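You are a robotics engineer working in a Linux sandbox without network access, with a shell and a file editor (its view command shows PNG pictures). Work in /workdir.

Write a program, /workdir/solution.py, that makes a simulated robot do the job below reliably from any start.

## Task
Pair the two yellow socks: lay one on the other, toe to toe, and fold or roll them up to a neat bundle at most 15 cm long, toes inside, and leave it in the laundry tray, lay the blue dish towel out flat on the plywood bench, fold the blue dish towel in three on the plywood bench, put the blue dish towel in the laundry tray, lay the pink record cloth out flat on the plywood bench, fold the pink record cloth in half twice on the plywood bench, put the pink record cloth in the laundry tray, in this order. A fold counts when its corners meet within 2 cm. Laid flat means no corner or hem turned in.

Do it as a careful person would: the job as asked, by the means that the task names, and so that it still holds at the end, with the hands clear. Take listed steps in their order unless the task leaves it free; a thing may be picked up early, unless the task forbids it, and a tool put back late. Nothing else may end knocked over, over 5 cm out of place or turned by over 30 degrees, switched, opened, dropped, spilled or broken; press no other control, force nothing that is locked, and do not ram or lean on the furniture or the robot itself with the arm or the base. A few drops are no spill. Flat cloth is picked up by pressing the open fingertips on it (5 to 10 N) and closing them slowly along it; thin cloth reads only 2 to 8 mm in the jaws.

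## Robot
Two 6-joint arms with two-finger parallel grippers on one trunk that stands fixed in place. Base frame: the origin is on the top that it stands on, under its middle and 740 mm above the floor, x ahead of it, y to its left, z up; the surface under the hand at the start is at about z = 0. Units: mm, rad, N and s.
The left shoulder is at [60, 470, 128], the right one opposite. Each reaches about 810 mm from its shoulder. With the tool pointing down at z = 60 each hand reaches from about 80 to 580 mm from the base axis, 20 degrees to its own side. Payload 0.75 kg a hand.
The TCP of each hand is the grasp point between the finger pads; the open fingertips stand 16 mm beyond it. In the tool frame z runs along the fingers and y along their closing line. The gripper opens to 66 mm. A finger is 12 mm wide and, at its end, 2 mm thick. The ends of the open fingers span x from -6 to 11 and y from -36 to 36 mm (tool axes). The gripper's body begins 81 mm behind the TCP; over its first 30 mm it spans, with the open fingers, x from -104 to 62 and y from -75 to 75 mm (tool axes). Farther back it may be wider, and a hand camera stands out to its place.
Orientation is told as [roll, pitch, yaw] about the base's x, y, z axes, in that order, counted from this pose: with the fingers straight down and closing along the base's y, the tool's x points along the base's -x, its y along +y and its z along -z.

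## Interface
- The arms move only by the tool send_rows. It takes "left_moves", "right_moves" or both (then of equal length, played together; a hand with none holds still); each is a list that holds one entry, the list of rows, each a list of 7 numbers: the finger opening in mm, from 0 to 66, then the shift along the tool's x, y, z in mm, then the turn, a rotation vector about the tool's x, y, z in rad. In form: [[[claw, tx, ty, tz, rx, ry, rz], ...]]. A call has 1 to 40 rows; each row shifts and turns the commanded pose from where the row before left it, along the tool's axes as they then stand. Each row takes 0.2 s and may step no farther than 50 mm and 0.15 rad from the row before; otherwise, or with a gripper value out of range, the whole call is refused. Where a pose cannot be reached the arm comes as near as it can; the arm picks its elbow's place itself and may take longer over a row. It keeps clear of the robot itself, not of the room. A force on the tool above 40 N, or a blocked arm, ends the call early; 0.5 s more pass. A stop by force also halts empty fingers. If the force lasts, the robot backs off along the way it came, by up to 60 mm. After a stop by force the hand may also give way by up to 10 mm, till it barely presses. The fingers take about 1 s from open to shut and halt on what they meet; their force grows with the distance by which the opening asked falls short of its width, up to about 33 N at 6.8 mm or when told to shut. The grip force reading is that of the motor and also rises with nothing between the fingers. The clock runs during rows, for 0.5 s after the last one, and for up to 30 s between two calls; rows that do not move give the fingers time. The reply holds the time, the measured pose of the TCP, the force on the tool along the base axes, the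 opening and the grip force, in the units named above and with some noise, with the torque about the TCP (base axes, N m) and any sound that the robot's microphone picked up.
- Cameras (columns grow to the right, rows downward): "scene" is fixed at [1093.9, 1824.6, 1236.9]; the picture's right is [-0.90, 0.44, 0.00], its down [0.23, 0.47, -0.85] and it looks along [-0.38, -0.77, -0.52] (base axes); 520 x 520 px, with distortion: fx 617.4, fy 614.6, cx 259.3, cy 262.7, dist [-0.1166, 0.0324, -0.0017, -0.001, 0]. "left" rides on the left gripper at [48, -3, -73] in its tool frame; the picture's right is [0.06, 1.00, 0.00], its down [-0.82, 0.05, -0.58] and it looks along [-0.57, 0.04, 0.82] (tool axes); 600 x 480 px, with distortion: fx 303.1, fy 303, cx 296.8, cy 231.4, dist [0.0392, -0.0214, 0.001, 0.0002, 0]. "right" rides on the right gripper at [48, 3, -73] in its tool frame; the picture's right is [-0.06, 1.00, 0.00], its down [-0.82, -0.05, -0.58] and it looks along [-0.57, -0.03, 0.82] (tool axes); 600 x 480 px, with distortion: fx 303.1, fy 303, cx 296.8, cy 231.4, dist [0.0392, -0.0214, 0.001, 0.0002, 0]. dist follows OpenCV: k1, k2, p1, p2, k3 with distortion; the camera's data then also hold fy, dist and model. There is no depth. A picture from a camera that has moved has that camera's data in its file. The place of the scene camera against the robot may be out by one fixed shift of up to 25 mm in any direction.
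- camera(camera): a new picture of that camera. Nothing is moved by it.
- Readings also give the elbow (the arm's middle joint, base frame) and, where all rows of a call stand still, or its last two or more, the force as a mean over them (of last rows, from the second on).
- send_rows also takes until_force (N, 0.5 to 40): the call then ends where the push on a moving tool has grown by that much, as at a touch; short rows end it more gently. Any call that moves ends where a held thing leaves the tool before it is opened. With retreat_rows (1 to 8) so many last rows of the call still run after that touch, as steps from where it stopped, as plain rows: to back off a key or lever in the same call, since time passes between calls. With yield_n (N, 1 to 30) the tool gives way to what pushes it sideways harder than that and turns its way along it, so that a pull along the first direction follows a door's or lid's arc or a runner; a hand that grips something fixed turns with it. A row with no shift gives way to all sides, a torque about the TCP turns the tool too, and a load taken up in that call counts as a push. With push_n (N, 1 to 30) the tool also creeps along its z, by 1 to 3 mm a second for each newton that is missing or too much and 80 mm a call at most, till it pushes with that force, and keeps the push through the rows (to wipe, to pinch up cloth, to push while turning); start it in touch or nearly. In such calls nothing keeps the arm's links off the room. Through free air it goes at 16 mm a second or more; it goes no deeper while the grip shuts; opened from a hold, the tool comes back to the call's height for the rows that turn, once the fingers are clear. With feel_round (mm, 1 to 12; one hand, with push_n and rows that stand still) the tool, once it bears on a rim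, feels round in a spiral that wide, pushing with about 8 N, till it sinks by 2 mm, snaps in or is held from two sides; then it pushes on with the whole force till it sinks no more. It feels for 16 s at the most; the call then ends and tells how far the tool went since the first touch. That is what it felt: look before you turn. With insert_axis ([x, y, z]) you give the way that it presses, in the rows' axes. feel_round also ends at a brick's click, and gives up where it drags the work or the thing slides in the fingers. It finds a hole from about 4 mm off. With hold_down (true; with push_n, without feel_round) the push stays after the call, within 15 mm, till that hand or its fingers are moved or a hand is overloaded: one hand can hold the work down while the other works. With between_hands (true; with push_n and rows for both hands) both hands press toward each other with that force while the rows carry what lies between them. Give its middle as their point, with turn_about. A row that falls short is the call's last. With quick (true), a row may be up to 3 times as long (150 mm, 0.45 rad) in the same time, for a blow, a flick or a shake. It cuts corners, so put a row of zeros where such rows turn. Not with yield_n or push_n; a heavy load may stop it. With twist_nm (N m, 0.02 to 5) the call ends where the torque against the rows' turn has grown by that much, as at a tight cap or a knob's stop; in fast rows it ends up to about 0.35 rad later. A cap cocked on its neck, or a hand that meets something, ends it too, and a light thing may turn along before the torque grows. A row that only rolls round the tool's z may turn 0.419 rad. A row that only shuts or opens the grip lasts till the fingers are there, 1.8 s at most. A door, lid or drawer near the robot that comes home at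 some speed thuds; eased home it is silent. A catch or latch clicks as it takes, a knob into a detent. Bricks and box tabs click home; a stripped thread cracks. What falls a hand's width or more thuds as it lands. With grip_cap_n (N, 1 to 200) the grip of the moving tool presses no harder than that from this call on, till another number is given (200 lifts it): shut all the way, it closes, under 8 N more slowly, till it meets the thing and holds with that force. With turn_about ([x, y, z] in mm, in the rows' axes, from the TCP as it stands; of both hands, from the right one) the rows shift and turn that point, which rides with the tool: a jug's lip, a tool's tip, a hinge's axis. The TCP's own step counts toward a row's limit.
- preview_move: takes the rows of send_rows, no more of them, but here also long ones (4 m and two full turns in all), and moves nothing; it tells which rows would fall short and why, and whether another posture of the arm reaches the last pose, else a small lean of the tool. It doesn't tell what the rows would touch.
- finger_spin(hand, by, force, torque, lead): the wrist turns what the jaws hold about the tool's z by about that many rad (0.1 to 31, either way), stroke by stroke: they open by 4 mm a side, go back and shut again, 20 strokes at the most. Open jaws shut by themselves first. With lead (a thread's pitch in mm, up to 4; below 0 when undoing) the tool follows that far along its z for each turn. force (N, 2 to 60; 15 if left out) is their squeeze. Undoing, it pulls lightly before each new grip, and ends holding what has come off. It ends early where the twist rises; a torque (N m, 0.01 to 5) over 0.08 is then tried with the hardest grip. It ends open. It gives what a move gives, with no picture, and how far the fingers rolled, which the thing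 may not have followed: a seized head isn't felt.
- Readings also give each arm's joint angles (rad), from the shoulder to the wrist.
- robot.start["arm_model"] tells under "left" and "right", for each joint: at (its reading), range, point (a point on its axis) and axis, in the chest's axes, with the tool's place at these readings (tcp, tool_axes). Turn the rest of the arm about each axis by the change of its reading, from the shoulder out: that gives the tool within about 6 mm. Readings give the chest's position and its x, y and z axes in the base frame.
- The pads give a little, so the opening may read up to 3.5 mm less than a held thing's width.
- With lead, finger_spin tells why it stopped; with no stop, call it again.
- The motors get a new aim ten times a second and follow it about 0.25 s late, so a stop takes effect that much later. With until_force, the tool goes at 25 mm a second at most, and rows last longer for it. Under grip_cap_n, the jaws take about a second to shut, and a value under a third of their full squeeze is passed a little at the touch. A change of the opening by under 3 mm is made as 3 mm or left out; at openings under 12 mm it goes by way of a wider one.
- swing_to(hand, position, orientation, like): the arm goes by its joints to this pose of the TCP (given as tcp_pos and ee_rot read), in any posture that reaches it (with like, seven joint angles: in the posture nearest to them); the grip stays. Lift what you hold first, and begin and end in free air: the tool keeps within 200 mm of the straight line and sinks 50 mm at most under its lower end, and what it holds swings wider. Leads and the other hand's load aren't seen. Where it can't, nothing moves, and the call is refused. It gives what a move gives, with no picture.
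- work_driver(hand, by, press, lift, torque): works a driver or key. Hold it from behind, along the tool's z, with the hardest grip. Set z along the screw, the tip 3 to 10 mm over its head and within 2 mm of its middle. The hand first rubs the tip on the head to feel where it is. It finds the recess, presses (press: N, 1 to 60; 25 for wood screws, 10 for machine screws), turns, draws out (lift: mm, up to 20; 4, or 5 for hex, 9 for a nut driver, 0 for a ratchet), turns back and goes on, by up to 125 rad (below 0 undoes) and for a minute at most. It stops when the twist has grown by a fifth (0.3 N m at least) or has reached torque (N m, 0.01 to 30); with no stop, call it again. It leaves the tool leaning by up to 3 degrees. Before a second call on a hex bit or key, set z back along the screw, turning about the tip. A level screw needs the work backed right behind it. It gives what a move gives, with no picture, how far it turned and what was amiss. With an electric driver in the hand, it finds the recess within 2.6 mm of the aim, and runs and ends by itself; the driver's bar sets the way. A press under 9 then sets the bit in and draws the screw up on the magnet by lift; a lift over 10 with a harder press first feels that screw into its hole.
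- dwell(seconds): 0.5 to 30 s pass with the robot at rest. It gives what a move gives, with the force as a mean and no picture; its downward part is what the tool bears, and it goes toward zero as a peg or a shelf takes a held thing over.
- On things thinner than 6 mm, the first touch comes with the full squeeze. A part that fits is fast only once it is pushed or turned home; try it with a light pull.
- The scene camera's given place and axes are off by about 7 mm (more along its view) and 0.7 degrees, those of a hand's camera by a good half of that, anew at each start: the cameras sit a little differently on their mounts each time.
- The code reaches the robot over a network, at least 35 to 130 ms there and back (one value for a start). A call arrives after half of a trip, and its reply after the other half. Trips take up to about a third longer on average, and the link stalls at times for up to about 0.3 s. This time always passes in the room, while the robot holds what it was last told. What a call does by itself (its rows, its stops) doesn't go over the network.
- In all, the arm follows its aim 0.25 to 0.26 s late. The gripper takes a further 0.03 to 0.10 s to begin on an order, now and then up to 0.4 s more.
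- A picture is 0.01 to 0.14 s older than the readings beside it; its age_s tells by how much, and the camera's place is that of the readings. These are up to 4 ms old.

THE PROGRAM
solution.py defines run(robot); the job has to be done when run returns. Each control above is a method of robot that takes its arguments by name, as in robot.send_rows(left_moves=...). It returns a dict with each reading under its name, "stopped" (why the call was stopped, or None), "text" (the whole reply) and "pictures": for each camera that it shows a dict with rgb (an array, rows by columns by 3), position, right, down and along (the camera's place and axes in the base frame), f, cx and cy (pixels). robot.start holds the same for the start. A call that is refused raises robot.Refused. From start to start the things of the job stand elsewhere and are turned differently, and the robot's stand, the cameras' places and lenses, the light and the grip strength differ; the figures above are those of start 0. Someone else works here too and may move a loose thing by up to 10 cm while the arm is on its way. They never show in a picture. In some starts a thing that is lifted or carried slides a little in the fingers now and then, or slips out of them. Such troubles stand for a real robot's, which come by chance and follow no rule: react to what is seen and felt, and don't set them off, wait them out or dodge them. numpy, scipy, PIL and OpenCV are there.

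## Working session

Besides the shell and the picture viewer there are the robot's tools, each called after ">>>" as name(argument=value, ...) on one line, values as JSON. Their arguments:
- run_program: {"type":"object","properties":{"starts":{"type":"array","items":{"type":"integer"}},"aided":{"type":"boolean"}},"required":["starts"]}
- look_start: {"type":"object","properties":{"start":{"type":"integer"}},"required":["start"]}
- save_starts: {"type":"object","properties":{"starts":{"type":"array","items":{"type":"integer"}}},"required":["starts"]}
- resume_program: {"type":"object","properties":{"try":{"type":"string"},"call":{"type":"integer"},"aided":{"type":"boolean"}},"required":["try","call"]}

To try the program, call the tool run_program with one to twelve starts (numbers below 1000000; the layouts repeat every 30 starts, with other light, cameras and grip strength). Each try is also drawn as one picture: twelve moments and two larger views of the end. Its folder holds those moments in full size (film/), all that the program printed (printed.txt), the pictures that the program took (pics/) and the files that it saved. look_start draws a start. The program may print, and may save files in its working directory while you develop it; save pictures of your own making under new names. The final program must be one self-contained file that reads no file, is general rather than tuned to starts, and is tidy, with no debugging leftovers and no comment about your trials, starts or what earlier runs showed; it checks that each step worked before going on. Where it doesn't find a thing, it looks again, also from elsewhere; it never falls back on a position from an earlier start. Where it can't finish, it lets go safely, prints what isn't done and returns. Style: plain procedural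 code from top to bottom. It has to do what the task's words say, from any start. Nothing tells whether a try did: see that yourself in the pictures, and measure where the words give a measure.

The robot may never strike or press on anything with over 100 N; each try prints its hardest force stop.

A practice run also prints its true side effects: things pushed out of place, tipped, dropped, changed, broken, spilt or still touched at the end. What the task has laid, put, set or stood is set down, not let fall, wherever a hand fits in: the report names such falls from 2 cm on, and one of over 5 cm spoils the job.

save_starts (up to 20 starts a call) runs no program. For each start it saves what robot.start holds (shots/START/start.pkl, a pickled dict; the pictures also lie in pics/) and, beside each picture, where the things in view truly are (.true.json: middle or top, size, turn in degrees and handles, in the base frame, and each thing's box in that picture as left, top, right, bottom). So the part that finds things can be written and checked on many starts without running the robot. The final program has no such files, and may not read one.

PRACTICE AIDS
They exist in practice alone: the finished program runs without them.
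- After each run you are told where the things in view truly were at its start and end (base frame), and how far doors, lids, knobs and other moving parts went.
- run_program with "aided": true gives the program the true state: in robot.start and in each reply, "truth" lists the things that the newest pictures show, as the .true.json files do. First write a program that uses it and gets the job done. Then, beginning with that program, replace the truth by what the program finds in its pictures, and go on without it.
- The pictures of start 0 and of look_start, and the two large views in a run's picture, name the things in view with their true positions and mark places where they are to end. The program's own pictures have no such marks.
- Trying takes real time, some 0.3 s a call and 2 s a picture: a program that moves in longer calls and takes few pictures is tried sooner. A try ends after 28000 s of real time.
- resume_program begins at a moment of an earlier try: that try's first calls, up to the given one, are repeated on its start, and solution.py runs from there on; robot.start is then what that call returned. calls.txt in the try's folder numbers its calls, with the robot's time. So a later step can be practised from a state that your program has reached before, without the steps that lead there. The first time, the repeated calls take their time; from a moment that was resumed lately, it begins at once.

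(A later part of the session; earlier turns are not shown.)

```bash
cd /workdir/dev; wc -l *.py *.sh; cat a_arm.py
```

```text
   254 a_arm.py
   139 b_cam.py
    94 ba.py
    37 base0.py
    98 base1.py
    16 build.py
   443 c_hand.py
    68 cal2.py
   204 d_see.py
    50 dry.py
   212 e_cloth.py
   237 f_sock.py
    23 g_run.py
    11 mont.py
    25 mos.py
    27 off.py
   157 old_c_hand.py
   839 old_x4_solution.py
    26 ov.py
     9 ov2.py
     6 pk.py
    28 r1.py
    24 r2.py
    20 r3.py
    16 seq.py
    23 t1.py
    10 t10.py
    20 t11.py
    22 t12.py
    12 t13.py
    18 t2.py
    13 t3.py
    18 t4.py
    33 t5.py
    12 t6.py
    15 t7.py
    16 t8.py
    18 t9.py
    23 tips.py
    22 views.py
    29 x1.py
    39 x2.py
   104 x3.py
   151 x4.py
    19 x5.py
    10 x6.py
     8 x7.py
     8 x8.py
    26 x9.py
    40 x_common.py
    32 z_dev.py
     2 r.sh
    12 res.sh
  3818 total
from itertools import permutations

import numpy as np
import cv2
from scipy import ndimage
from scipy.spatial.transform import Rotation

# ---------------------------------------------------------------- the arms

HANDS = ('left', 'right')
SIDE = {'left': 1.0, 'right': -1.0}
UPPER_ARM, ELBOW_BEND, FOREARM, HAND = 305.94, 0.1974, 300.0, 199.7
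DOWN = np.diag([-1.0, 1.0, -1.0])
TIP = np.array([3.0, 0.0, 16.0])
OPEN = 66.0

S = {}


class GiveUp(Exception):
    """A step cannot be finished."""


def vec(*values):
    return np.array(values, float)


def norm(v):
    return float(np.linalg.norm(v))


def unit(v):
    return np.asarray(v, float) / (norm(v) + 1e-9)


def heading(angle):
    return vec(np.cos(angle), np.sin(angle))


def angle_of(v):
    return float(np.arctan2(v[1], v[0]))


def across(v):
    return vec(-v[1], v[0])


def cross(a, b):
    return a[..., 0] * b[..., 1] - a[..., 1] * b[..., 0]


def wrap(angle):
    return (angle + np.pi) % (2 * np.pi) - np.pi


def turned(v, angle):
    return rot_z(angle)[:2, :2] @ v


def rot_z(a):
    c, s = np.cos(a), np.sin(a)
    return np.array([[c, -s, 0], [s, c, 0], [0, 0, 1.0]])


def rot_y(a):
    c, s = np.cos(a), np.sin(a)
    return np.array([[c, 0, s], [0, 1.0, 0], [-s, 0, c]])


def rot_vec(v):
    return cv2.Rodrigues(np.asarray(v, float))[0]


def forward(hand, q):
    """Place and axes of the TCP for six joint angles."""
    turn = rot_z(q[0])
    fore = turn @ rot_y(q[1] + q[2])
    axes = fore @ rot_z(q[3]) @ rot_y(q[4]) @ rot_z(q[5])
    upper = (turn @ rot_y(q[1] + ELBOW_BEND))[:, 2]
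    return S['shoulder'][hand] + UPPER_ARM * upper + FOREARM * fore[:, 2] + HAND * axes[:, 2], axes


def inverse(hand, tcp, axes):
    """Joint angles for a TCP pose, or None where the wrist is out of reach."""
    w = tcp - HAND * axes[:, 2] - S['shoulder'][hand]
    d = norm(w)
    if not 100 < d < UPPER_ARM + FOREARM - 2:
        return None
    turn, slope = np.arctan2(w[1], w[0]), np.arctan2(np.hypot(w[0], w[1]), w[2])
    lift = slope - np.arccos((UPPER_ARM ** 2 + d * d - FOREARM ** 2) / (2 * UPPER_ARM * d)) - ELBOW_BEND
    fore = slope + np.arccos((FOREARM ** 2 + d * d - UPPER_ARM ** 2) / (2 * FOREARM * d))
    m = (rot_z(turn) @ rot_y(fore)).T @ axes
    return vec(turn, lift, fore - lift, np.arctan2(m[1, 2], m[0, 2]),
               np.arccos(np.clip(m[2, 2], -1, 1)), np.arctan2(m[2, 1], -m[2, 0]))


def joint_readings(hand):
    q = np.array(S['last'][hand + '_joint angles'], float)[[0, 1, 3, 4, 5, 6]]
    q[[0, 3, 5]] *= -SIDE[hand]
    return q


def read_pose(hand):
    last = S['last']
    return vec(*last[hand + '_tcp_pos']), Rotation.from_euler('xyz', last[hand + '_ee_rot']).as_matrix() @ DOWN


# A pose is [x, y, z, yaw, lean x, lean y]: where the fingertips are, which way the hand's camera
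# faces, and how far (rad) the fingers tilt from straight down toward +x and +y.

def pose(xy, z, yaw, lean=(0, 0)):
    return vec(xy[0], xy[1], z, yaw, lean[0], lean[1])


def raised(p, z):
    return pose(p, z, p[3], p[4:])


def shifted(p, by):
    return pose(p[:2] + by, p[2], p[3], p[4:])


def frame_of(p):
    axes = rot_vec([p[5], -p[4], 0]) @ rot_z(p[3]) @ DOWN
    return p[:3] - axes @ TIP, axes


def backed(p, by):
    """A pose drawn back along the fingers."""
    return p - np.r_[by * frame_of(p)[1][:, 2], 0, 0, 0]


def pose_of(hand, tcp, axes):
    z = axes[:, 2]
    lean = unit(z[:2]) * np.arccos(np.clip(-z[2], -1, 1))
    level = rot_vec([lean[1], -lean[0], 0]).T @ axes
    tip = tcp + axes @ TIP
    out = bearing(hand, tip)
    return pose(tip, tip[2], out + wrap(angle_of(-level[:, 0]) - out), lean)


def bearing(hand, xy):
    """The direction from a hand's shoulder to a place."""
    return angle_of(np.asarray(xy[:2]) - S['shoulder'][hand][:2])


def distance(hand, xy):
    return norm(np.asarray(xy[:2]) - S['shoulder'][hand][:2])


def motor_angles(hand, p):
    """What the motors must read for the fingertips to be truly at a pose; None if they cannot."""
    q = inverse(hand, *frame_of(p))
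    if q is None:
        return None
    q = q - S['error'][hand][:6]
    fits = -1.7 < q[1] < 1.2 and 0.45 < q[2] < 3.0 and abs(q[3]) < 1.6 and 0.15 < q[4] < 2.16 and abs(q[5]) < 3.02
    return q if fits else None


def within_reach(hand, p, way, most=1.5):
    """The pose with as little further lean along `way` as brings it in reach, or None."""
    for extra in np.arange(0, most, 0.03):
        trial = p + np.r_[0, 0, 0, 0, way * extra]
        if motor_angles(hand, trial) is not None:
            return trial
    return None


def where(hand):
    """The true pose of the fingertips, from the motors and the calibration."""
    return pose_of(hand, *forward(hand, joint_readings(hand) + S['error'][hand][:6]))


def motor_frame(hand, p):
    """What the TCP must read for the fingertips to be at a pose, leaning more or turning less if need be; else None."""
    out = bearing(hand, p)
    for way in (1, -1):
        for limit in (2.9, 2.6, 2.3):
            near = within_reach(hand, pose(p, p[2], out + np.clip(p[3] - out, -limit, limit), p[4:]), way * heading(out))
            if near is not None:
                return forward(hand, motor_angles(hand, near))
    return None


def step_between(a, b):
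    return np.r_[a[1].T @ (b[0] - a[0]), cv2.Rodrigues(a[1].T @ b[1])[0].ravel()]


def split(a, b, parts):
    """The step from one frame to another, as so many rows."""
    turn = step_between(a, b)[3:] / parts
    frames = [(a[0] + (b[0] - a[0]) * k / parts, a[1] @ rot_vec(turn * k)) for k in range(parts + 1)]
    return [step_between(u, v) for u, v in zip(frames, frames[1:])]


def move(*legs, **options):
    """Plays legs one after the other; returns False if they are out of reach or the robot stopped on the way.

    A leg is a dict: under a hand's name its next pose, 'grip' the openings by hand,
    'speed' in mm/s and 'rows' the least number of rows.
    """
    hands = [h for h in HANDS if any(h in leg or h in leg.get('grip', {}) for leg in legs)]
    if any(leg.get('speed', 0) > 245 for leg in legs):
        options['quick'] = True
    longest, widest = (148, 0.44) if 'quick' in options else (49, 0.147)
    rows = {h: [] for h in hands}
    aim, sent, grip = dict(S['aim']), dict(S['sent']), dict(S['grip'])
    for leg in legs:
        goal = {h: leg.get(h, aim[h]) for h in hands}
        opening = {h: leg.get('grip', {}).get(h, grip[h]) for h in hands}
        way = max(norm(goal[h][:3] - aim[h][:3]) for h in hands)
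        turn = max(norm(goal[h][3:] - aim[h][3:]) for h in hands)
        count = int(max(leg.get('rows', 1), np.ceil(way / (0.2 * leg.get('speed', 230))), np.ceil(1.1 * turn / widest)))
        for share in np.arange(1, count + 1) / count:
            frame = {h: motor_frame(h, aim[h] + share * (goal[h] - aim[h])) if h in leg else sent[h] for h in hands}
            if None in frame.values():
                log('RES unreachable', aim, goal)  #DEV
                return False
            steps = [step_between(sent[h], frame[h]) for h in hands]
            parts = 1 + int(max(max(norm(s[:3]) / longest, norm(s[3:]) / widest) for s in steps))
            for h in hands:
                width = grip[h] + share * (opening[h] - grip[h])
                rows[h] += [np.round(np.r_[width, s], 6).tolist() for s in split(sent[h], frame[h], parts)]
                sent[h] = frame[h]
        aim.update(goal)
        grip.update(opening)
    for first in range(0, len(rows[hands[0]]), 40):
        S['last'] = S['robot'].send_rows(**{h + '_moves': [rows[h][first:first + 40]] for h in hands}, **options)
        trace_move(hands, sent, len(rows[hands[0]]))  #DEV
        if S['last']['stopped'] or 'out of reach' in S['last']['text']:
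            for h in hands:
                take_stock(h, 0 in (S['grip'][h], grip[h]))
            return False
    S['aim'], S['sent'], S['grip'] = aim, sent, grip
    return True


def take_stock(hand, told_to_shut=False):
    """Starts the bookkeeping of commands anew from the readings."""
    S['aim'][hand], S['sent'][hand] = where(hand), read_pose(hand)
    opening = S['last'][hand + '_opening']
    S['grip'][hand] = 0.0 if told_to_shut and opening < 24 else float(np.clip(opening, 0.1, OPEN))


def begin(robot):
    S.clear()
    S.update(robot=robot, last=robot.start, aim={}, sent={}, grip={}, doubted=False,
             floor={h: 2.0 for h in HANDS}, error={h: np.zeros(12) for h in HANDS})
    chest = vec(*robot.start['chest position'])
    S['shoulder'] = {h: chest + robot.start['arm_model'][h]['point'][1] for h in HANDS}
    for hand in HANDS:
        take_stock(hand)
```

```bash
cd /workdir/dev; cat b_cam.py d_see.py
```

```text
# ---------------------------------------------------------------- the hand cameras

FINGER_CORNERS = np.array([[8.1, -33.5, 16], [8.1, 33.5, 16]])
FINGER_OUTLINES = [[[0, 212], [200, 150], [212, 210], [100, 480], [0, 480]],
                   [[600, 212], [380, 150], [368, 210], [465, 480], [600, 480]]]


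def snap(hand):
    """A picture from a hand, with the joint angles and the camera's mount."""
    data = S['robot'].camera(camera=hand)
    trace_snap(hand, data)  #DEV
    data = data['pictures'][hand]
    tcp, axes = read_pose(hand)
    q = inverse(hand, tcp, axes)
    return dict(hand=hand, rgb=np.array(data['rgb']), q=joint_readings(hand) if q is None else q,
                lens=np.array([[data['f'], 0, data['cx']], [0, data['fy'], data['cy']], [0, 0, 1]]),
                dist=np.array(data['dist'], float), seat=axes.T @ (vec(*data['position']) - tcp),
                facing=axes.T @ np.array([data['right'], data['down'], data['along']], float).T)


def camera_pose(pic, error=None):
    """True place and axes of a picture's camera. The error: six joint offsets, mount shift, mount turn."""
    error = S['error'][pic['hand']] if error is None else error
    tcp, axes = forward(pic['hand'], pic['q'] + error[:6])
    return tcp + axes @ (pic['seat'] + error[6:9]), axes @ rot_vec(error[9:]) @ pic['facing']


def rays(pic, pixels):
    flat = cv2.undistortPoints(np.asarray(pixels, float).reshape(-1, 1, 2), pic['lens'], pic['dist'])[:, 0]
    flat = np.c_[flat, np.ones(len(flat))]
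    return flat / np.linalg.norm(flat, axis=1)[:, None]


def project(pic, points):
    """Pixels of points in the base frame; far outside the picture for points that are not in view."""
    place, axes = camera_pose(pic)
    local = (np.asarray(points, np.float32) - place.astype(np.float32)) @ axes.astype(np.float32)
    depth = np.maximum(local[..., 2], 1)
    x, y = local[..., 0] / depth, local[..., 1] / depth
    k1, k2, p1, p2, k3 = (float(v) for v in pic['dist'])
    r = np.minimum(x * x + y * y, 2.5)
    gain = 1 + r * (k1 + r * (k2 + r * k3))
    u = (x * gain + 2 * p1 * x * y + p2 * (r + 2 * x * x)) * float(pic['lens'][0, 0]) + float(pic['lens'][0, 2])
    v = (y * gain + 2 * p2 * x * y + p1 * (r + 2 * y * y)) * float(pic['lens'][1, 1]) + float(pic['lens'][1, 2])
    return np.where(r < 2.5, u, -99).astype(np.float32), np.where(r < 2.5, v, -99).astype(np.float32)


def find_fingers(pics):
    """The corners of the open fingertips, and the pixels that the fingers leave free."""
    grey = np.sort([cv2.GaussianBlur(cv2.cvtColor(p['rgb'], cv2.COLOR_RGB2GRAY), (0, 0), 0.7) for p in pics], 0)[-2]
    free = np.full(grey.shape, 255, np.uint8)
    corners = []
    for sign, left, outline in ((1, 140, FINGER_OUTLINES[0]), (-1, 350, FINGER_OUTLINES[1])):
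        window = grey[140:240, left:left + 100]
        y, x = np.nonzero(window < cv2.threshold(window, 0, 255, cv2.THRESH_OTSU)[0])
        best = np.argsort(sign * x - 1.5 * y)[-3:]
        corners.append([x[best].mean() + left, y[best].mean() + 140])
        cv2.fillPoly(free, [np.array(outline)], 0)
    return np.array(corners), free


def matched_rays(pics):
    """Pairs of rays to the same feature, for every two pictures."""
    sift = cv2.SIFT_create(1000, contrastThreshold=0.02)
    found = []
    for pic in pics:
        grey = (255 * (cv2.cvtColor(pic['rgb'], cv2.COLOR_RGB2GRAY) / 255) ** 0.6).astype(np.uint8)
        keys, marks = sift.detectAndCompute(cv2.GaussianBlur(grey, (0, 0), 0.6), S['free'][pic['hand']])
        found.append((rays(pic, [k.pt for k in keys]), np.sqrt(marks / marks.sum(1)[:, None])) if len(keys) > 9 else None)
    pairs = []
    for i, a in enumerate(found):
        for j, b in enumerate(found[:i]):
            if a is None or b is None:
                continue
            likeness = a[1] @ b[1].T
            best = likeness.argmax(1)
            top = 1 - np.partition(likeness, -2, axis=1)[:, -2:]
            good = np.nonzero((top[:, 1] < 0.6 * top[:, 0]) & (likeness.argmax(0)[best] == np.arange(len(best))))[0]
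            if len(good) >= 5:
                good = good[::1 + len(good) // 50]
                pairs.append((i, j, a[0][good], b[0][best[good]]))
    return pairs


def calibrate(pics):
    """Finds the joint offsets and camera mounts under which the pictures agree with each other."""
    corners = {}
    S['free'] = {}
    for hand in HANDS:
        corners[hand], S['free'][hand] = find_fingers([p for p in pics if p['hand'] == hand])
    pairs = matched_rays(pics)
    spread = np.r_[np.tile([0.01, 0.005, 0.005, 0.035, 0.03, 0.045] + [4] * 3 + [0.005] * 3, 2), [0.004] * 6 * len(pics)]
    x = np.zeros(len(spread))
    for sweep in range(12):
        scale = max(0.7, 12 * 0.65 ** sweep)
        normal, slope = np.diag(1 / spread ** 2), x / spread ** 2
        cameras, chains = [], []
        for i, pic in enumerate(pics):
            first, own = 12 * HANDS.index(pic['hand']), slice(24 + 6 * i, 30 + 6 * i)
            error = x[first:first + 12] + np.r_[x[own], np.zeros(6)]
            place, axes = camera_pose(pic, error)
            chain = np.zeros((6, len(x)))
            for k, nudge in enumerate(np.eye(12) * 1e-5):
                moved, tilted = camera_pose(pic, error + nudge)
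                chain[:, first + k] = np.r_[moved - place, (tilted @ axes.T)[[2, 0, 1], [1, 2, 0]]] / 1e-5
            chain[:, own] = chain[:, first:first + 6]
            cameras.append((place, axes))
            chains.append(chain)
        for i, j, a, b in pairs:
            a, b, base = a @ cameras[i][1].T, b @ cameras[j][1].T, cameras[j][0] - cameras[i][0]
            way = unit(base)
            na, nb = np.cross(way, a), np.cross(b, way)
            size = np.sqrt((na * na + nb * nb).sum(1) + 1e-9)[:, None] / pics[i]['lens'][0, 0]
            skew = np.cross(a, b) / size
            miss = skew @ way
            shift = (skew - miss[:, None] * way) / norm(base)
            part = np.c_[-shift, np.cross(a, nb) / size, shift, np.cross(b, na) / size]
            weight = 1 / (scale * (1 + (miss / scale) ** 2)) ** 2
            chain = np.vstack([chains[i], chains[j]])
            normal += chain.T @ (part.T @ (part * weight[:, None])) @ chain
            slope += chain.T @ (part.T @ (weight * miss))
        for n, hand in enumerate(HANDS):
            pic, mount = next(p for p in pics if p['hand'] == hand), slice(12 * n + 6, 12 * n + 12)
            miss = finger_miss(pic, corners[hand], x[mount])
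            part = np.array([finger_miss(pic, corners[hand], x[mount] + d) - miss for d in np.eye(6) * 1e-5]).T / 1e-5
            normal[mount, mount] += part.T @ part
            slope[mount] += part.T @ miss
        x -= np.linalg.solve(normal, slope)
    for n, hand in enumerate(HANDS):
        S['error'][hand] = x[12 * n:12 * n + 12]
        S['aim'][hand] = where(hand)


def finger_miss(pic, corners, mount):
    seen = rays(pic, corners)
    due = (FINGER_CORNERS - pic['seat'] - mount[:3]) @ rot_vec(mount[3:]) @ pic['facing']
    return (due[:, :2] / due[:, 2:] - seen[:, :2] / seen[:, 2:]).ravel() * 200


# ---------------------------------------------------------------- seeing things on the bench

CELL = 2.0
ORIGIN = vec(-40, -600)
GRID = np.stack(np.meshgrid(np.arange(410) * CELL + ORIGIN[0], np.arange(650) * CELL + ORIGIN[1], indexing='ij'), -1)


def cell_of(xy):
    index = np.round((np.asarray(xy)[..., :2] - ORIGIN) / CELL).astype(int)
    return np.clip(index[..., 0], 0, GRID.shape[0] - 1), np.clip(index[..., 1], 0, GRID.shape[1] - 1)


def warped(pic, height):
    """A picture as seen from above on a level plane, and how well each cell is seen."""
    u, v = project(pic, np.dstack([GRID, np.full(GRID.shape[:2], height)]))
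    rgb = cv2.remap(cv2.GaussianBlur(pic['rgb'].astype(np.float32), (0, 0), 0.7), u, v, cv2.INTER_LINEAR) + 2
    room = cv2.distanceTransform(np.pad(S['free'][pic['hand']][1:-1, 1:-1], 1), cv2.DIST_L2, 3)
    place = camera_pose(pic)[0]
    far = ((GRID - place[:2]) ** 2).sum(-1) + (place[2] - height) ** 2
    return rgb, np.minimum(cv2.remap(room, u, v, cv2.INTER_LINEAR) / 25, 1) ** 2 * (300 * place[2] / far) ** 4


def learn_bench(pics):
    """Notes the tint of the bench in each camera, against which all colours are judged, and how far it reaches."""
    S['wood'] = {}
    middle = (np.abs(GRID - [350, -50]) < [200, 280]).all(-1)
    for hand in HANDS:
        views = [warped(p, 0) for p in pics if p['hand'] == hand]
        rgb = np.concatenate([view[middle & (weight > 0)] for view, weight in views])
        S['wood'][hand] = np.median(np.log(rgb[:, ::2] / rgb[:, 1:2]), 0)
    wood = ndimage.binary_opening(top_view(pics, 'wood', 0.0)[0], iterations=5)
    hull = cv2.convexHull(np.argwhere(wood)[:, ::-1].astype(np.int32))
    S['bench'] = cv2.fillConvexPoly(np.zeros(wood.shape, np.uint8), hull, 1) > 0
    for hand in HANDS:
        S['bench'] &= np.linalg.norm(GRID - S['shoulder'][hand][:2], axis=-1) > 130


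def likeness(rgb, hand, colour):
    """Above zero where the colour is seen."""
    red, blue = np.moveaxis(np.log(rgb[..., ::2] / rgb[..., 1:2]) - S['wood'][hand], -1, 0)
    if colour == 'yellow':
        score = np.minimum(-blue - 0.23, 0.45 - np.abs(red - 0.1))
    elif colour == 'blue':
        score = np.minimum(-red - 0.15, blue - 0.39)
    elif colour == 'pink':
        score = np.minimum(red + 0.6 * blue - 0.28, np.minimum(red, blue - 0.05))
    elif colour == 'wood':
        score = np.minimum(0.12 - np.abs(red), 0.14 - np.abs(blue))
    else:
        score = np.minimum(np.minimum(0.17 - np.abs(blue - 0.31), 0.16 - np.abs(red + 0.16)), rgb[..., 1] / 80 - 1)
    return np.clip(score, -0.15, 0.15)


def top_view(pics, colour, height):
    """Where on the bench the pictures show a colour, and where they show anything."""
    total, sure = np.zeros((2, *GRID.shape[:2]))
    for pic in pics:
        rgb, weight = warped(pic, height)
        seen = weight > 0
        score, bright = likeness(rgb[seen], pic['hand'], colour), rgb[seen].max(-1)
        weight = weight[seen] * ((bright > 62) | ((bright > 28) & (score > 0.1)))
        total[seen] += weight * score
        sure[seen] += weight
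    known = sure > 1e-5
    score = cv2.GaussianBlur(np.where(known, total / (sure + 1e-12), -0.05), (0, 0), 0.8)
    return ndimage.binary_opening(score > 0), known


def shape_of(mask, known):
    """The outline of a patch, counterclockwise with a point every 2 mm, and which of it is truly seen."""
    line = max(cv2.findContours(mask.astype(np.uint8), cv2.RETR_EXTERNAL, cv2.CHAIN_APPROX_NONE)[0], key=len)[:, 0, ::-1]
    line = ndimage.gaussian_filter1d(line * CELL + ORIGIN, 1.0, axis=0, mode='wrap')
    if cross(line, np.roll(line, -1, 0)).sum() < 0:
        line = line[::-1]
    closed = np.vstack([line, line[:1]])
    run = np.r_[0, np.cumsum(np.linalg.norm(np.diff(closed, axis=0), axis=1))]
    line = np.stack([np.interp(np.arange(0, run[-1], 2.0), run, closed[:, k]) for k in (0, 1)], 1)
    hidden = ndimage.binary_dilation(ndimage.binary_opening(~known & ~mask, iterations=2), iterations=4)
    return dict(mask=mask, known=known, line=line, seen=~hidden[cell_of(line)],
                area=mask.sum() * CELL ** 2, centre=GRID[mask].mean(0))


def patches(pics, colour, height):
    """The patches of a colour on the bench, the largest first."""
    mask, known = top_view(pics, colour, height)
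    mask = ndimage.binary_fill_holes(mask)
    labels, count = ndimage.label(mask)
    sizes = np.bincount(labels.ravel(), minlength=count + 1)[1:] * CELL ** 2
    shapes = [shape_of(labels == k + 1, known) for k in np.argsort(-sizes) if sizes[k] > 3000]
    return [dict(s, colour=colour, height=height, all=mask) for s in shapes if S['bench'][cell_of(s['centre'])]]


def line_through(points):
    """The middle and direction (first point toward last) of a line fit, and the largest miss."""
    middle = points.mean(0)
    way = np.linalg.svd(points - middle, full_matrices=False)[2][0]
    way = way * np.sign(way @ (points[-1] - points[0]))
    return middle, way, float(np.abs(cross(points - middle, way)).max())


def corners_of(shape):
    """The points where an outline turns sharply; the lower its flaw, the more one is like a cloth's corner."""
    line, count = shape['line'], len(shape['line'])
    before, after = line - np.roll(line, 12, 0), np.roll(line, -12, 0) - line
    turn = np.arctan2(cross(before, after), (before * after).sum(1))
    found = []
    for i in np.nonzero((turn > 0.7) & (turn == ndimage.maximum_filter1d(turn, 25, mode='wrap')))[0]:
        if not shape['seen'][(i + np.arange(-6, 7)) % count].all():
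            continue
        (a, back, rough_a), (b, ahead, rough_b) = (line_through(line[(i + s * np.arange(4, 21)) % count]) for s in (-1, 1))
        angle = np.arctan2(cross(ahead, back), ahead @ back) % (2 * np.pi)
        meet = a + back * cross(b - a, ahead) / cross(back, ahead) if 0.3 < angle < 2.8 else line[i]
        blunt = np.linalg.norm(line - meet, axis=1).min()
        found.append(dict(at=meet if blunt < 7 else line[i], index=i, hems=(ahead, back), inward=unit(ahead + back), angle=angle,
                          flaw=abs(angle - np.pi / 2) / 0.25 + max(blunt - 3, 0) / 3 + (rough_a + rough_b) / 4))
    return found


def axis_of(shape, way):
    """Of the four directions along the smallest rectangle round an outline, the nearest to `way`."""
    slant = np.radians(cv2.minAreaRect(shape['line'].astype(np.float32))[2])
    return heading(angle_of(way) + wrap(4 * (slant - angle_of(way))) / 4)


def box_of(shape, way):
    """A four-sided fit to an outline: box[i, j] is the corner at end i along `way` and on side j across it."""
    line, ahead = shape['line'], axis_of(shape, way)
    local = line @ np.c_[ahead, across(ahead)]
    low, high = local.min(0), local.max(0)
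    local = (2 * local - low - high) / (high - low)
    sides = {}
    for axis in (0, 1):
        for end in (0, 1):
            on_side = (np.abs(local[:, 1 - axis]) < 0.72) & (local[:, axis] * (2 * end - 1) > 0)
            fit = cv2.fitLine(line[on_side].astype(np.float32), cv2.DIST_L1, 0, 0.01, 0.01).ravel().astype(float)
            sides[axis, end] = fit[2:], fit[:2]
    box = np.zeros((2, 2, 2))
    for i, j in np.ndindex(2, 2):
        (a, u), (b, v) = sides[0, i], sides[1, j]
        box[i, j] = a + u * cross(b - a, v) / cross(u, v)
    return box


def sides_of(box):
    """The two lengths and the two widths of a box."""
    return np.linalg.norm(box[1] - box[0], axis=1), np.linalg.norm(box[:, 1] - box[:, 0], axis=1)


def size_of(shape):
    """The width and the length of the smallest rectangle round an outline."""
    return np.sort(cv2.minAreaRect(shape['line'].astype(np.float32))[1])


def drift(shape, pic, at):
    """How far a picture shows the outline near a place from where it was; None if it is not there any more."""
    mask, known = top_view([pic], shape['colour'], shape['height'])
    mask = ndimage.binary_fill_holes(mask)
    i, j = cell_of(at)
    new, old = (np.pad((2.0 * m - 1) * k, size)[i:i + 2 * size + 1, j:j + 2 * size + 1].astype(np.float32)
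                for m, k, size in ((mask, known, 35), (shape['all'], 1, 48)))
    shifts = np.stack(np.mgrid[13:-14:-1, 13:-14:-1], -1) * CELL
    fit = cv2.matchTemplate(old, new, cv2.TM_CCORR) / max(np.abs(new).sum(), 1) - 1e-4 * (shifts ** 2).sum(-1)
    best = shifts[np.unravel_index(fit.argmax(), fit.shape)]
    log('    drift', pic['hand'], best, round(float(fit.max()), 2))  #DEV
    return best if fit.max() > 0.75 and norm(best) < 22 else None


# ---------------------------------------------------------------- the tray

TRAY_SIZE, TRAY_FLOOR, TRAY_RIM = vec(350, 320), 4.0, 35.0


def beyond_rim(points, tray):
    """How far places lie outside a tray's rim; below zero inside it."""
    return (np.abs((points - tray['centre']) @ np.c_[tray['out'], tray['side']]) - TRAY_SIZE / 2).max(-1)


def fit_tray(pics):
    """Where an outline of the tray's size best parts white from wood; None if it fits nowhere.

    Of the tray's axes, `out` runs away from the robot and `side` to its left.
    """
    white = top_view(pics, 'white', TRAY_RIM)[0].astype(np.float32) - top_view(pics, 'wood', TRAY_RIM)[0]
    around = np.stack(np.mgrid[-125:126, -125:126], -1) * CELL
    best, most = None, 0.45
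    for yaw in np.radians(np.arange(-30, 31)):
        tray = dict(centre=vec(0, 0), out=heading(yaw), side=across(heading(yaw)))
        gap = beyond_rim(around, tray)
        ring = -np.sign(gap) * np.maximum(22 - np.abs(gap), 0)
        fit = cv2.filter2D(white, -1, (ring / np.abs(ring).sum()).astype(np.float32), borderType=cv2.BORDER_CONSTANT)
        if fit.max() > most:
            best, most = dict(tray, centre=GRID[np.unravel_index(fit.argmax(), fit.shape)]), fit.max()
    log('RES tray', best and (best['centre'], np.degrees(angle_of(best['out'])).round()), round(float(most), 2), truth('laundry')['centre'], truth('laundry')['yaw'])  #DEV
    return best


def in_tray(out, side):
    return S['tray']['centre'] + out * S['tray']['out'] + side * S['tray']['side']


def tray_edge():
    """How far to the left the bench is free of the tray."""
    return min(in_tray(end * TRAY_SIZE[0] / 2, -TRAY_SIZE[1] / 2)[1] for end in (-1, 1))
```

```bash
cd /workdir/dev; cat c_hand.py
```

```text
# ---------------------------------------------------------------- going places and looking

SURVEY = [(0.15, -0.15, 1.45, 0, 1.85, 0.15), (0.2, -0.5, 2.0, 0, 1.2, -0.3), (0.7, 0.1, 1.5, 0, 1.55, 0.6),
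          (0.5, 0.1, 0.9, 0, 2.1, -0.8), (0.85, 0.15, 0.65, 0, 2.05, 0), (0.6, 0.35, 0.9, 0, 1.9, 0.9),
          (0.6, 0.12, 0.92, 0.7, 1.87, 0.98)]
FAST, REACH = 480, 715


def other(hand):
    return HANDS[1 - HANDS.index(hand)]


def posture(hand, q):
    """The pose for joint angles of the right arm, mirrored for the left."""
    return pose_of(hand, *forward(hand, np.array(q) * ([-1, 1, 1, -1, 1, -1] if hand == 'left' else 1)))


def rest(hand):
    return pose((270, SIDE[hand] * 440), 260, -SIDE[hand] * 0.3)


def travel(goals, opening=OPEN):
    """Takes empty hands up and over to their poses, another hand out of the way; returns whether they got there."""
    goals = dict(goals)
    for hand in HANDS:
        if hand not in goals and norm(S['aim'][hand][:2] - goals[other(hand)][:2]) < 420:
            goals[hand] = rest(hand)
    for attempt in range(4):
        up = {h: raised(S['aim'][h], 110) for h in goals if S['aim'][h][2] < 100 and norm((S['aim'][h] - goals[h])[:2]) > 60}
        legs = [{**up, 'speed': 350}] if up else []
        if attempt > 1:
            legs.append({h: rest(h) for h in HANDS})
        if move(*legs, {**goals, 'grip': dict.fromkeys(goals, opening), 'speed': FAST}, {'rows': 1}):
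            return True
    log('RES travel failed', goals)  #DEV
    return False


def look(goals):
    travel(goals)
    pics = [snap(h) for h in goals]
    keep('look', pics)  #DEV
    return pics


def survey():
    """Pictures of the whole bench, from poses that differ enough to calibrate on."""
    pics = []
    for q in SURVEY:
        travel({h: posture(h, q) for h in HANDS})
        pics += [snap(h) for h in HANDS]
    return pics


def overview(y=0.0):
    """Pictures of a strip of the bench, 40 cm wide and from front to back."""
    return look({h: pose((370, y + SIDE[h] * 215), 340, -SIDE[h] * np.pi / 2, (0.08, -SIDE[h] * 0.17)) for h in HANDS})


def look_at(xy):
    """A picture of a place from above, by the nearer hand."""
    hand = min(HANDS, key=lambda h: distance(h, xy))
    out = bearing(hand, xy)
    xy = S['shoulder'][hand][:2] + np.clip(distance(hand, xy), 260, 800) * heading(out)
    for lean in np.arange(0, 1.3, 0.05):
        goal = pose(xy - (35 + 320 * np.sin(lean)) * heading(out), 320 * np.cos(lean), out, lean * heading(out))
        goal[0] = max(goal[0], 170)
        if motor_angles(hand, goal) is not None:
            break
    return look({hand: goal})


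def find(colour, pics, height=2.0, most=1):
    """The largest patches of a colour; takes more pictures till they are found and seen all round."""
    for attempt in range(6):
        found = patches(pics, colour, height)[:most]
        if not found or found[0]['area'] < 6000:
            pics = survey()
            continue
        hidden = [(s['line'][~s['seen']], s['centre']) for s in found if (~s['seen']).sum() > 8]
        if not hidden or attempt > 3:
            keep('find', pics)  #DEV
            return found
        points, centre = hidden[0]
        first = points[np.random.default_rng(attempt).integers(len(points))]
        place = points[np.linalg.norm(points - first, axis=1) < 120].mean(0)
        pics = pics + look_at(place + 40 * unit(place - centre))
    raise GiveUp('nothing %s is to be seen' % colour)


def tray_pictures():
    """Pictures of both halves of the tray."""
    centre = in_tray(-50, 0)
    return [look({'left': pose(centre + vec(0, 55 * way), 360, way * np.pi / 2, (0.12, 0))})[0] for way in (1, -1)]


def find_tray(pics):
    for attempt in range(3):
        tray = fit_tray(pics)
        if tray:
            S['tray'] = tray
            return
        pics = survey()
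    raise GiveUp('the laundry tray is not to be seen')


# ---------------------------------------------------------------- where and how to stand on a cloth

# A grip is the place where one fingertip stands on the cloth, and the way from the cloth's edge to that place.
DEPTH, PILE_DEPTH, INSET, RIM_GAP = 35.0, 52.0, 16.0, 24.0


def stance(hand, xy, yaw, lean=(0, 0), facing=0.0):
    """A pose on the bench, in reach, with the closing line level and as nearly square to `yaw` as can be.

    Of the two ways round it takes the one nearer to `facing`, and of `lean` the part that keeps the line level.
    """
    out = bearing(hand, xy)
    xy = S['shoulder'][hand][:2] + np.clip(distance(hand, xy), 150, REACH) * heading(out)
    spare = 18 * heading(out)
    for share in np.linspace(1, 0, 11):
        ahead = out + share * wrap(2 * (yaw - out)) / 2
        way, behind = heading(ahead), out + wrap(ahead + np.pi - out)
        turn = behind if np.cos(ahead - facing) < 0 and abs(behind - out) < 2.6 else ahead
        found = within_reach(hand, pose(xy + spare, 0, turn, way * (way @ lean)), way, 1 - 0.25 * share - way @ lean)
        if found is not None:
            break
    else:
        found = pose(xy + spare, 0, out)
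    return raised(shifted(found, -spare), TRAY_FLOOR * (beyond_rim(xy, S['tray']) < 0))


def lean_for(gap):
    """How far two hands lean toward each other, so that their bodies stay clear at this distance."""
    return float(np.clip(0.18 + (215 - gap) / 190, 0.18, 0.7))


def stances(grips, turns=None):
    """The poses for grips, such that the hands can go on to turn by so much."""
    poses = {}
    for hand, (at, inward) in grips.items():
        span = grips.get(other(hand), grips[hand])[0] - at
        facing = (bearing(hand, at) - SIDE[hand] - turns[hand]) / 2 if turns else S['aim'][hand][3]
        poses[hand] = stance(hand, at, angle_of(inward) + np.pi / 2, lean_for(norm(span)) * unit(span), facing)
    return poses


def clears_rim(grip, opening=OPEN):
    gaps = beyond_rim(grip[0] - np.outer([0, opening], grip[1]), S['tray'])
    return gaps.min() > RIM_GAP or gaps.max() < -RIM_GAP


def off_rim(grip, opening=OPEN):
    """The grip, moved deeper into the cloth where a finger would meet the tray's rim; None if that is no help."""
    deeper = [(grip[0] + more * grip[1], grip[1]) for more in range(0, 50, 4)]
    return next((g for g in deeper if clears_rim(g, opening)), None)


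def effort(hand, grip):
    """How awkward a grip is for a hand: nought in easy reach, infinite out of reach."""
    at, inward = grip
    if distance(hand, at) > REACH or not clears_rim(grip, 56):
        return np.inf
    p = stance(hand, at, angle_of(inward) + np.pi / 2)
    cramped = max(0, 220 - distance(hand, at)) / 30 + max(0, 150 - at[0]) / 15
    return norm(p[4:]) + 5 * abs(heading(p[3]) @ inward) + cramped


def handier(grip):
    return min(HANDS, key=lambda h: (effort(h, grip) + distance(h, grip[0]) / 1000, distance(h, grip[0])))


def moved_to(hand, xy, z, turn=0.0):
    """A hand's present pose, moved to a place and turned as far as its wrist allows."""
    out = bearing(hand, xy)
    return pose(xy, z, out + np.clip(S['aim'][hand][3] + turn - out, -2.7, 2.7))


# ---------------------------------------------------------------- pinching and stroking

def holds(hand):
    return S['grip'][hand] == 0 and S['last'][hand + '_opening'] > 0.4


def press(targets, above):
    """Sets the fingertips down on their places with a light force; returns False if they met something higher."""
    move({**{h: raised(p, above + S['floor'][h]) for h, p in targets.items()}, 'speed': 300})
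    aims = {h: shifted(p, (p - where(h))[:2] - 3 * heading(bearing(h, p))) for h, p in targets.items()}
    depth = {h: S['floor'][h] - 6 + targets[h][2] for h in targets}
    for attempt in range(6):
        move({**{h: raised(aims[h], depth[h]) for h in targets}, 'speed': 100}, {'rows': 1})
        light = [h for h in targets if S['last'][h + '_contact_force'][2] < 7]
        if not light:
            break
        for h in light:
            depth[h] -= 4
    heights = {h: where(h)[2] - p[2] for h, p in targets.items()}
    if max(heights.values()) > 27:
        log('RES high', heights)  #DEV
        return False
    S['floor'].update({h: float(np.clip(z, -10, 8)) for h, z in heights.items()})
    return True


def pinch(targets, inward, opening, top):
    """Sets one finger of each hand on its target and sweeps the cloth up against it with the other."""
    sweep = {h: opening / 2 * across(heading(p[3])) * np.sign(across(heading(p[3])) @ inward[h]) for h, p in targets.items()}
    starts = {h: shifted(p, -sweep[h]) for h, p in targets.items()}
    above = {h: raised(p, top + 60) for h, p in starts.items()}
    if not (move({**above, 'grip': dict.fromkeys(targets, opening), 'speed': FAST}) and press(starts, top + 16)):
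        return False
    info = {h: f"err={(where(h) - starts[h])[:2].round(0)} z={where(h)[2]:.0f} F={S['last'][h + '_contact_force'][2]}" for h in targets}  #DEV
    shut = {h: shifted(S['aim'][h], sweep[h]) for h in targets}
    lifted = {h: raised(p, p[2] + S['floor'][h] + 30) for h, p in targets.items()}
    closed = dict.fromkeys(targets, 0)
    if not move({**shut, 'grip': closed, 'rows': 6}, {'rows': 2}, {**lifted, 'speed': 60}, {'rows': 1}):
        move({'grip': closed}, {**lifted, 'speed': 60})
    log('RES pinch', opening, {h: info[h] + f' -> {state(h)} off={(where(h) - targets[h])[:2].round(0)} lean={targets[h][4:]}' for h in targets})  #DEV
    return all(holds(h) for h in targets)


def take(shape, grips, turns, opening=52, top=0, tilt=0.0):
    """Looks closely once more and pinches a thing; returns whether every hand has it.

    A tilt brings the outer finger down to the bench while the inner one stands on a pile.
    """
    targets = {h: tilted(p, tilt * grips[h][1]) for h, p in stances(grips, turns).items()}
    pics = look({h: backed(raised(p, top), 150) for h, p in targets.items()})
    drifts = {pic['hand']: drift(shape, pic, grips[pic['hand']][0]) for pic in pics}
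    S['doubted'] = not S['doubted'] and any(d is None for d in drifts.values())
    if S['doubted']:
        log('RES doubted')  #DEV
        return False
    targets = {h: shifted(p, vec(0, 0) if drifts[h] is None else drifts[h]) for h, p in targets.items()}
    if pinch(targets, {h: grips[h][1] for h in grips}, opening, top):
        return True
    put_down(grips)
    return False


def tilted(p, by):
    return p + np.r_[0, 0, 0, 0, by]


def stroke(grips, top=0):
    """Pins cloth with one finger and opens the other outward over it, which lays a curled hem or corner down."""
    grips = {h: off_rim(grip) for h, grip in grips.items() if off_rim(grip) and distance(h, grip[0]) < REACH}
    if not grips:
        return
    ramp = TUNE['ramp']
    pins = {h: tilted(p, (-0.05 - ramp) * grips[h][1]) for h, p in stances(grips).items()}
    if not (travel({h: raised(p, top + 60) for h, p in pins.items()}, 4) and press(pins, top + 22)):
        return
    ends = {h: tilted(shifted(S['aim'][h], -31 * grips[h][1]), ramp * grips[h][1]) for h in pins}
    move({**ends, 'grip': dict.fromkeys(pins, OPEN), 'rows': 7}, {'rows': 1},
         {**{h: raised(p, top + 60) for h, p in ends.items()}, 'speed': 150})


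# ---------------------------------------------------------------- carrying and letting go

def carry(*legs):
    """Moves with cloth in the hands; returns False as soon as a hand has lost it or cannot go on."""
    hands = [h for h in HANDS if any(h in leg for leg in legs)]
    for attempt in range(4):
        if not all(holds(h) for h in hands):
            break
        if move(*legs):
            return all(holds(h) for h in hands)
        gaps = [sum(norm(leg[h][:3] - S['aim'][h][:3]) for h in hands if h in leg) or np.inf for leg in legs]
        legs = legs[int(np.argmin(gaps)):]
    log('RES lost', {h: state(h) for h in hands})  #DEV
    return False


def let_go(hands, opening):
    """Opens the fingers and draws them off upward, aslant as far as they are tilted along their closing line."""
    above = {}
    for hand in hands:
        p, closing = S['aim'][hand], across(heading(S['aim'][hand][3]))
        above[hand] = raised(shifted(p, -TUNE['back'] * closing * (closing @ p[4:])), p[2] + 60)
    for attempt in range(3):
        if move({'grip': dict.fromkeys(hands, opening)}, {**above, 'speed': 200}):
            break


def put_down(hands):
    """Lowers whatever the hands still hold where they are, and lets go."""
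    low = {h: raised(S['aim'][h], min(S['aim'][h][2], 45)) for h in hands if holds(h)}
    if low:
        move({**low, 'speed': 150})
    let_go(hands, 50)


def set_down(legs, places, opening):
    """Carries cloth along the legs and the last bit down to its places, making up for the sag of the arms, and lets go."""
    if carry(*legs):
        sag = {h: np.r_[(where(h) - S['aim'][h])[:3], 0, 0, 0] for h in places}
        if carry({**{h: raised(p, p[2] + S['floor'][h]) - sag[h] for h, p in places.items()}, 'speed': 100}):
            log('RES down', {h: (where(h) - p)[:3].round(0) for h, p in places.items()})  #DEV
            let_go(places, opening)
            return True
    put_down(places)
    return False


def hoist(goals):
    """The legs that take held cloth to the poses, rising first; two hands keep their distance while they turn."""
    legs = []
    for share, rise in ((0.1, 0.45), (0.35, 0.85), (0.68, 1), (1, 1)):
        leg = {h: S['aim'][h] + vec(share, share, rise, share, share, share) * (p - S['aim'][h]) for h, p in goals.items()}
        if len(leg) == 2:
            before, span, after = ((poses['left'] - poses['right'])[:2] for poses in (S['aim'], leg, goals))
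            short = (1 - share) * norm(before) + share * norm(after) - norm(span)
            leg = {h: shifted(p, SIDE[h] * short / 2 * unit(span)) for h, p in leg.items()}
        legs.append({**leg, 'speed': 330})
    return legs


def hand_gap():
    return norm((S['aim']['left'] - S['aim']['right'])[:2])


def stretch(most):
    """Draws the hands apart till the cloth between them is taut; returns the distance at which it just is."""
    def apart(by):
        return {h: shifted(S['aim'][h], vec(0, SIDE[h] * by / 2)) for h in HANDS}
    gap = hand_gap()
    # The first bit takes up the friction of the joints, which would pass for the pull of the cloth.
    move({**apart(14), 'speed': 40})
    f0 = [S['last'][h + '_contact_force'][1] for h in HANDS]  #DEV
    move(apart(max(most - gap, 20)), until_force=5)
    log('RES stretch', round(gap), round(hand_gap()), f0, [S['last'][h + '_contact_force'][1] for h in HANDS], [state(h) for h in HANDS], str(S['last']['stopped'])[:30])  #DEV
    return max(gap, hand_gap() - 20)


def spread(places, run, hang, opening=26):
    """Lets held cloth hang, then lays it out by sinking along `run` to the places, and lets go."""
    def stage(share, z):
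        return {h: raised(shifted(p, (share - 1) * run), p[2] + z) for h, p in places.items()}
    legs = [{'rows': 2}, stage(0.24, 0.93 * hang), stage(0.57, 0.6 * hang),
            stage(1 - 35 / norm(run), min(48, 0.4 * hang)), stage(1 - 10 / norm(run), 18)]
    return set_down(hoist(stage(0, hang + 35)) + legs, places, opening)


def leaning_back(hand, p, way):
    """A pose with the fingers pointing back against `way` as far as can be, so that a hem let go falls forward."""
    trials = (tilted(p, -lean * way) for lean in np.arange(TUNE['tilt'], 0, -0.05))
    return next((t for t in trials if motor_angles(hand, raised(t, 40)) is not None and motor_angles(hand, t) is not None), p)


def flip(places, opening=26):
    """Folds the held edge over to the places, along a path on which the cloth hangs without pulling."""
    starts = S['aim']
    half = np.mean([norm((places[h] - starts[h])[:2]) for h in places]) / 2
    legs = [{**{h: raised(starts[h] + share * (p - starts[h]), p[2] + 18 + rise * half) for h, p in places.items()}, 'speed': 170}
            for share, rise in ((0.12, 0.25), (0.36, 0.64), (0.5, 0.7), (0.66, 0.58), (0.95, 0.05))]
    return set_down(legs, places, opening)


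# ---------------------------------------------------------------- taking hold of a heap or a pile

def tip_grip(shape, tip):
    body = GRID[shape['mask']]
    inward = unit(body[np.linalg.norm(body - tip, axis=1) < 55].mean(0) - tip)
    return tip + (DEPTH + 3) * inward, inward


def middle_grips(shape):
    """Grips round about the middle of a patch."""
    room = ndimage.distance_transform_edt(shape['mask'])
    middle = GRID[np.unravel_index((room - np.linalg.norm(GRID - shape['centre'], axis=-1) / 20).argmax(), room.shape)]
    return [(middle + 25 * heading(a), heading(a)) for a in np.arange(8) * np.pi / 4]


def best_tip(shape, hands, shun=()):
    """The hand and the grip for the tip that juts out most, and lies far from the places to shun."""
    far = np.linalg.norm(shape['line'] - shape['centre'], axis=1)
    corners, options = corners_of(shape), [(-8, grip) for grip in middle_grips(shape)]
    for i in np.nonzero(far == ndimage.maximum_filter1d(far, 31, mode='wrap'))[0]:
        grip = tip_grip(shape, shape['line'][i])
        flaw = min([c['flaw'] for c in corners if norm(c['at'] - shape['line'][i]) < 15] + [8])
        options.append((far[i] / 30 - flaw / 4 + min([norm(grip[0] - p) for p in shun], default=0) / 60, off_rim(grip) or grip))
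    others = ndimage.binary_dilation(shape['all'] & ~shape['mask'], iterations=7)
    options = [(effort(hand, grip) + 4 * rank - gain + 5 * others[cell_of(grip[0] - 58 * grip[1])], hand, grip)
               for gain, grip in options for rank, hand in enumerate(hands)]
    cost, hand, grip = min(options, key=lambda option: option[0])
    if cost == np.inf:
        raise GiveUp('the %s thing lies out of reach' % shape['colour'])
    return hand, grip


def trail(shape, hand, grip, goal, run, hang):
    """Lifts a thing by one grip and draws it out over the bench, the held tip first."""
    way = unit(run)
    turn = wrap(angle_of(-way) - angle_of(grip[1]))
    log('RES trail', hand, grip, goal)  #DEV
    if not (take(shape, {hand: grip}, {hand: turn}, 58, top=30) and spread({hand: moved_to(hand, goal, 8, turn)}, run, hang, 30)):
        return False
    behind = goal - 15 * way, -way
    stroke({hand if effort(hand, behind) < 1 else handier(behind): behind}, 10)
    return True


def end_grip(shape, way, depth):
    """A grip in the middle of the end from which `way` leads into a folded thing, and the length behind it."""
    inward, body = axis_of(shape, way), GRID[shape['mask']]
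    along = body @ inward
    middle = body[along < along.min() + 2 * depth].mean(0)
    along = along[np.abs(cross(body - middle, inward)) < 12]
    return (middle + (along.min() + depth - middle @ inward) * inward, inward), np.ptp(along) - depth


def put_in_tray(shape, out, side, top=10):
    """Takes a folded thing by its left end and lays it at a place in the tray; returns it as it then lies."""
    find_tray(tray_pictures())
    way, thick = S['tray']['side'], top > 20
    for attempt in range(4):
        grip, behind = end_grip(shape, vec(0, -1), 48)
        turn = wrap(angle_of(-way) - angle_of(grip[1]))
        if take(shape, {'left': grip}, {'left': turn}, OPEN, top, 0.1 if thick else 0.03):
            break
        shape = find(shape['colour'], look_at(shape['centre']), shape['height'])[0]
    else:
        return shape
    rim, goal = in_tray(out, -TRAY_SIZE[1] / 2), in_tray(out, side + (behind - DEPTH) / 2)
    place = moved_to('left', goal, TRAY_FLOOR + max(10, top / 2), turn)
    if not thick:
        # A folded cloth is drawn over the rim, since its layers would part if it hung.
        path = (rim - 50 * way, 62), (rim + 30 * way, 62), (goal - 15 * way, 32)
        set_down([{'left': pose(xy, z, place[3]), 'speed': 150} for xy, z in path], {'left': place}, 30)
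    elif carry(*hoist({'left': pose(rim + 20 * way, behind + 85, place[3])})):
        spread({'left': place}, goal - rim - 20 * way, behind, 44)
    else:
        put_down(['left'])
    pics = tray_pictures()
    find_tray(pics)
    return find(shape['colour'], pics, shape['height'] + TRAY_FLOOR)[0]


def lies_in_tray(shape):
    return beyond_rim(shape['line'], S['tray']).max() < 6
```

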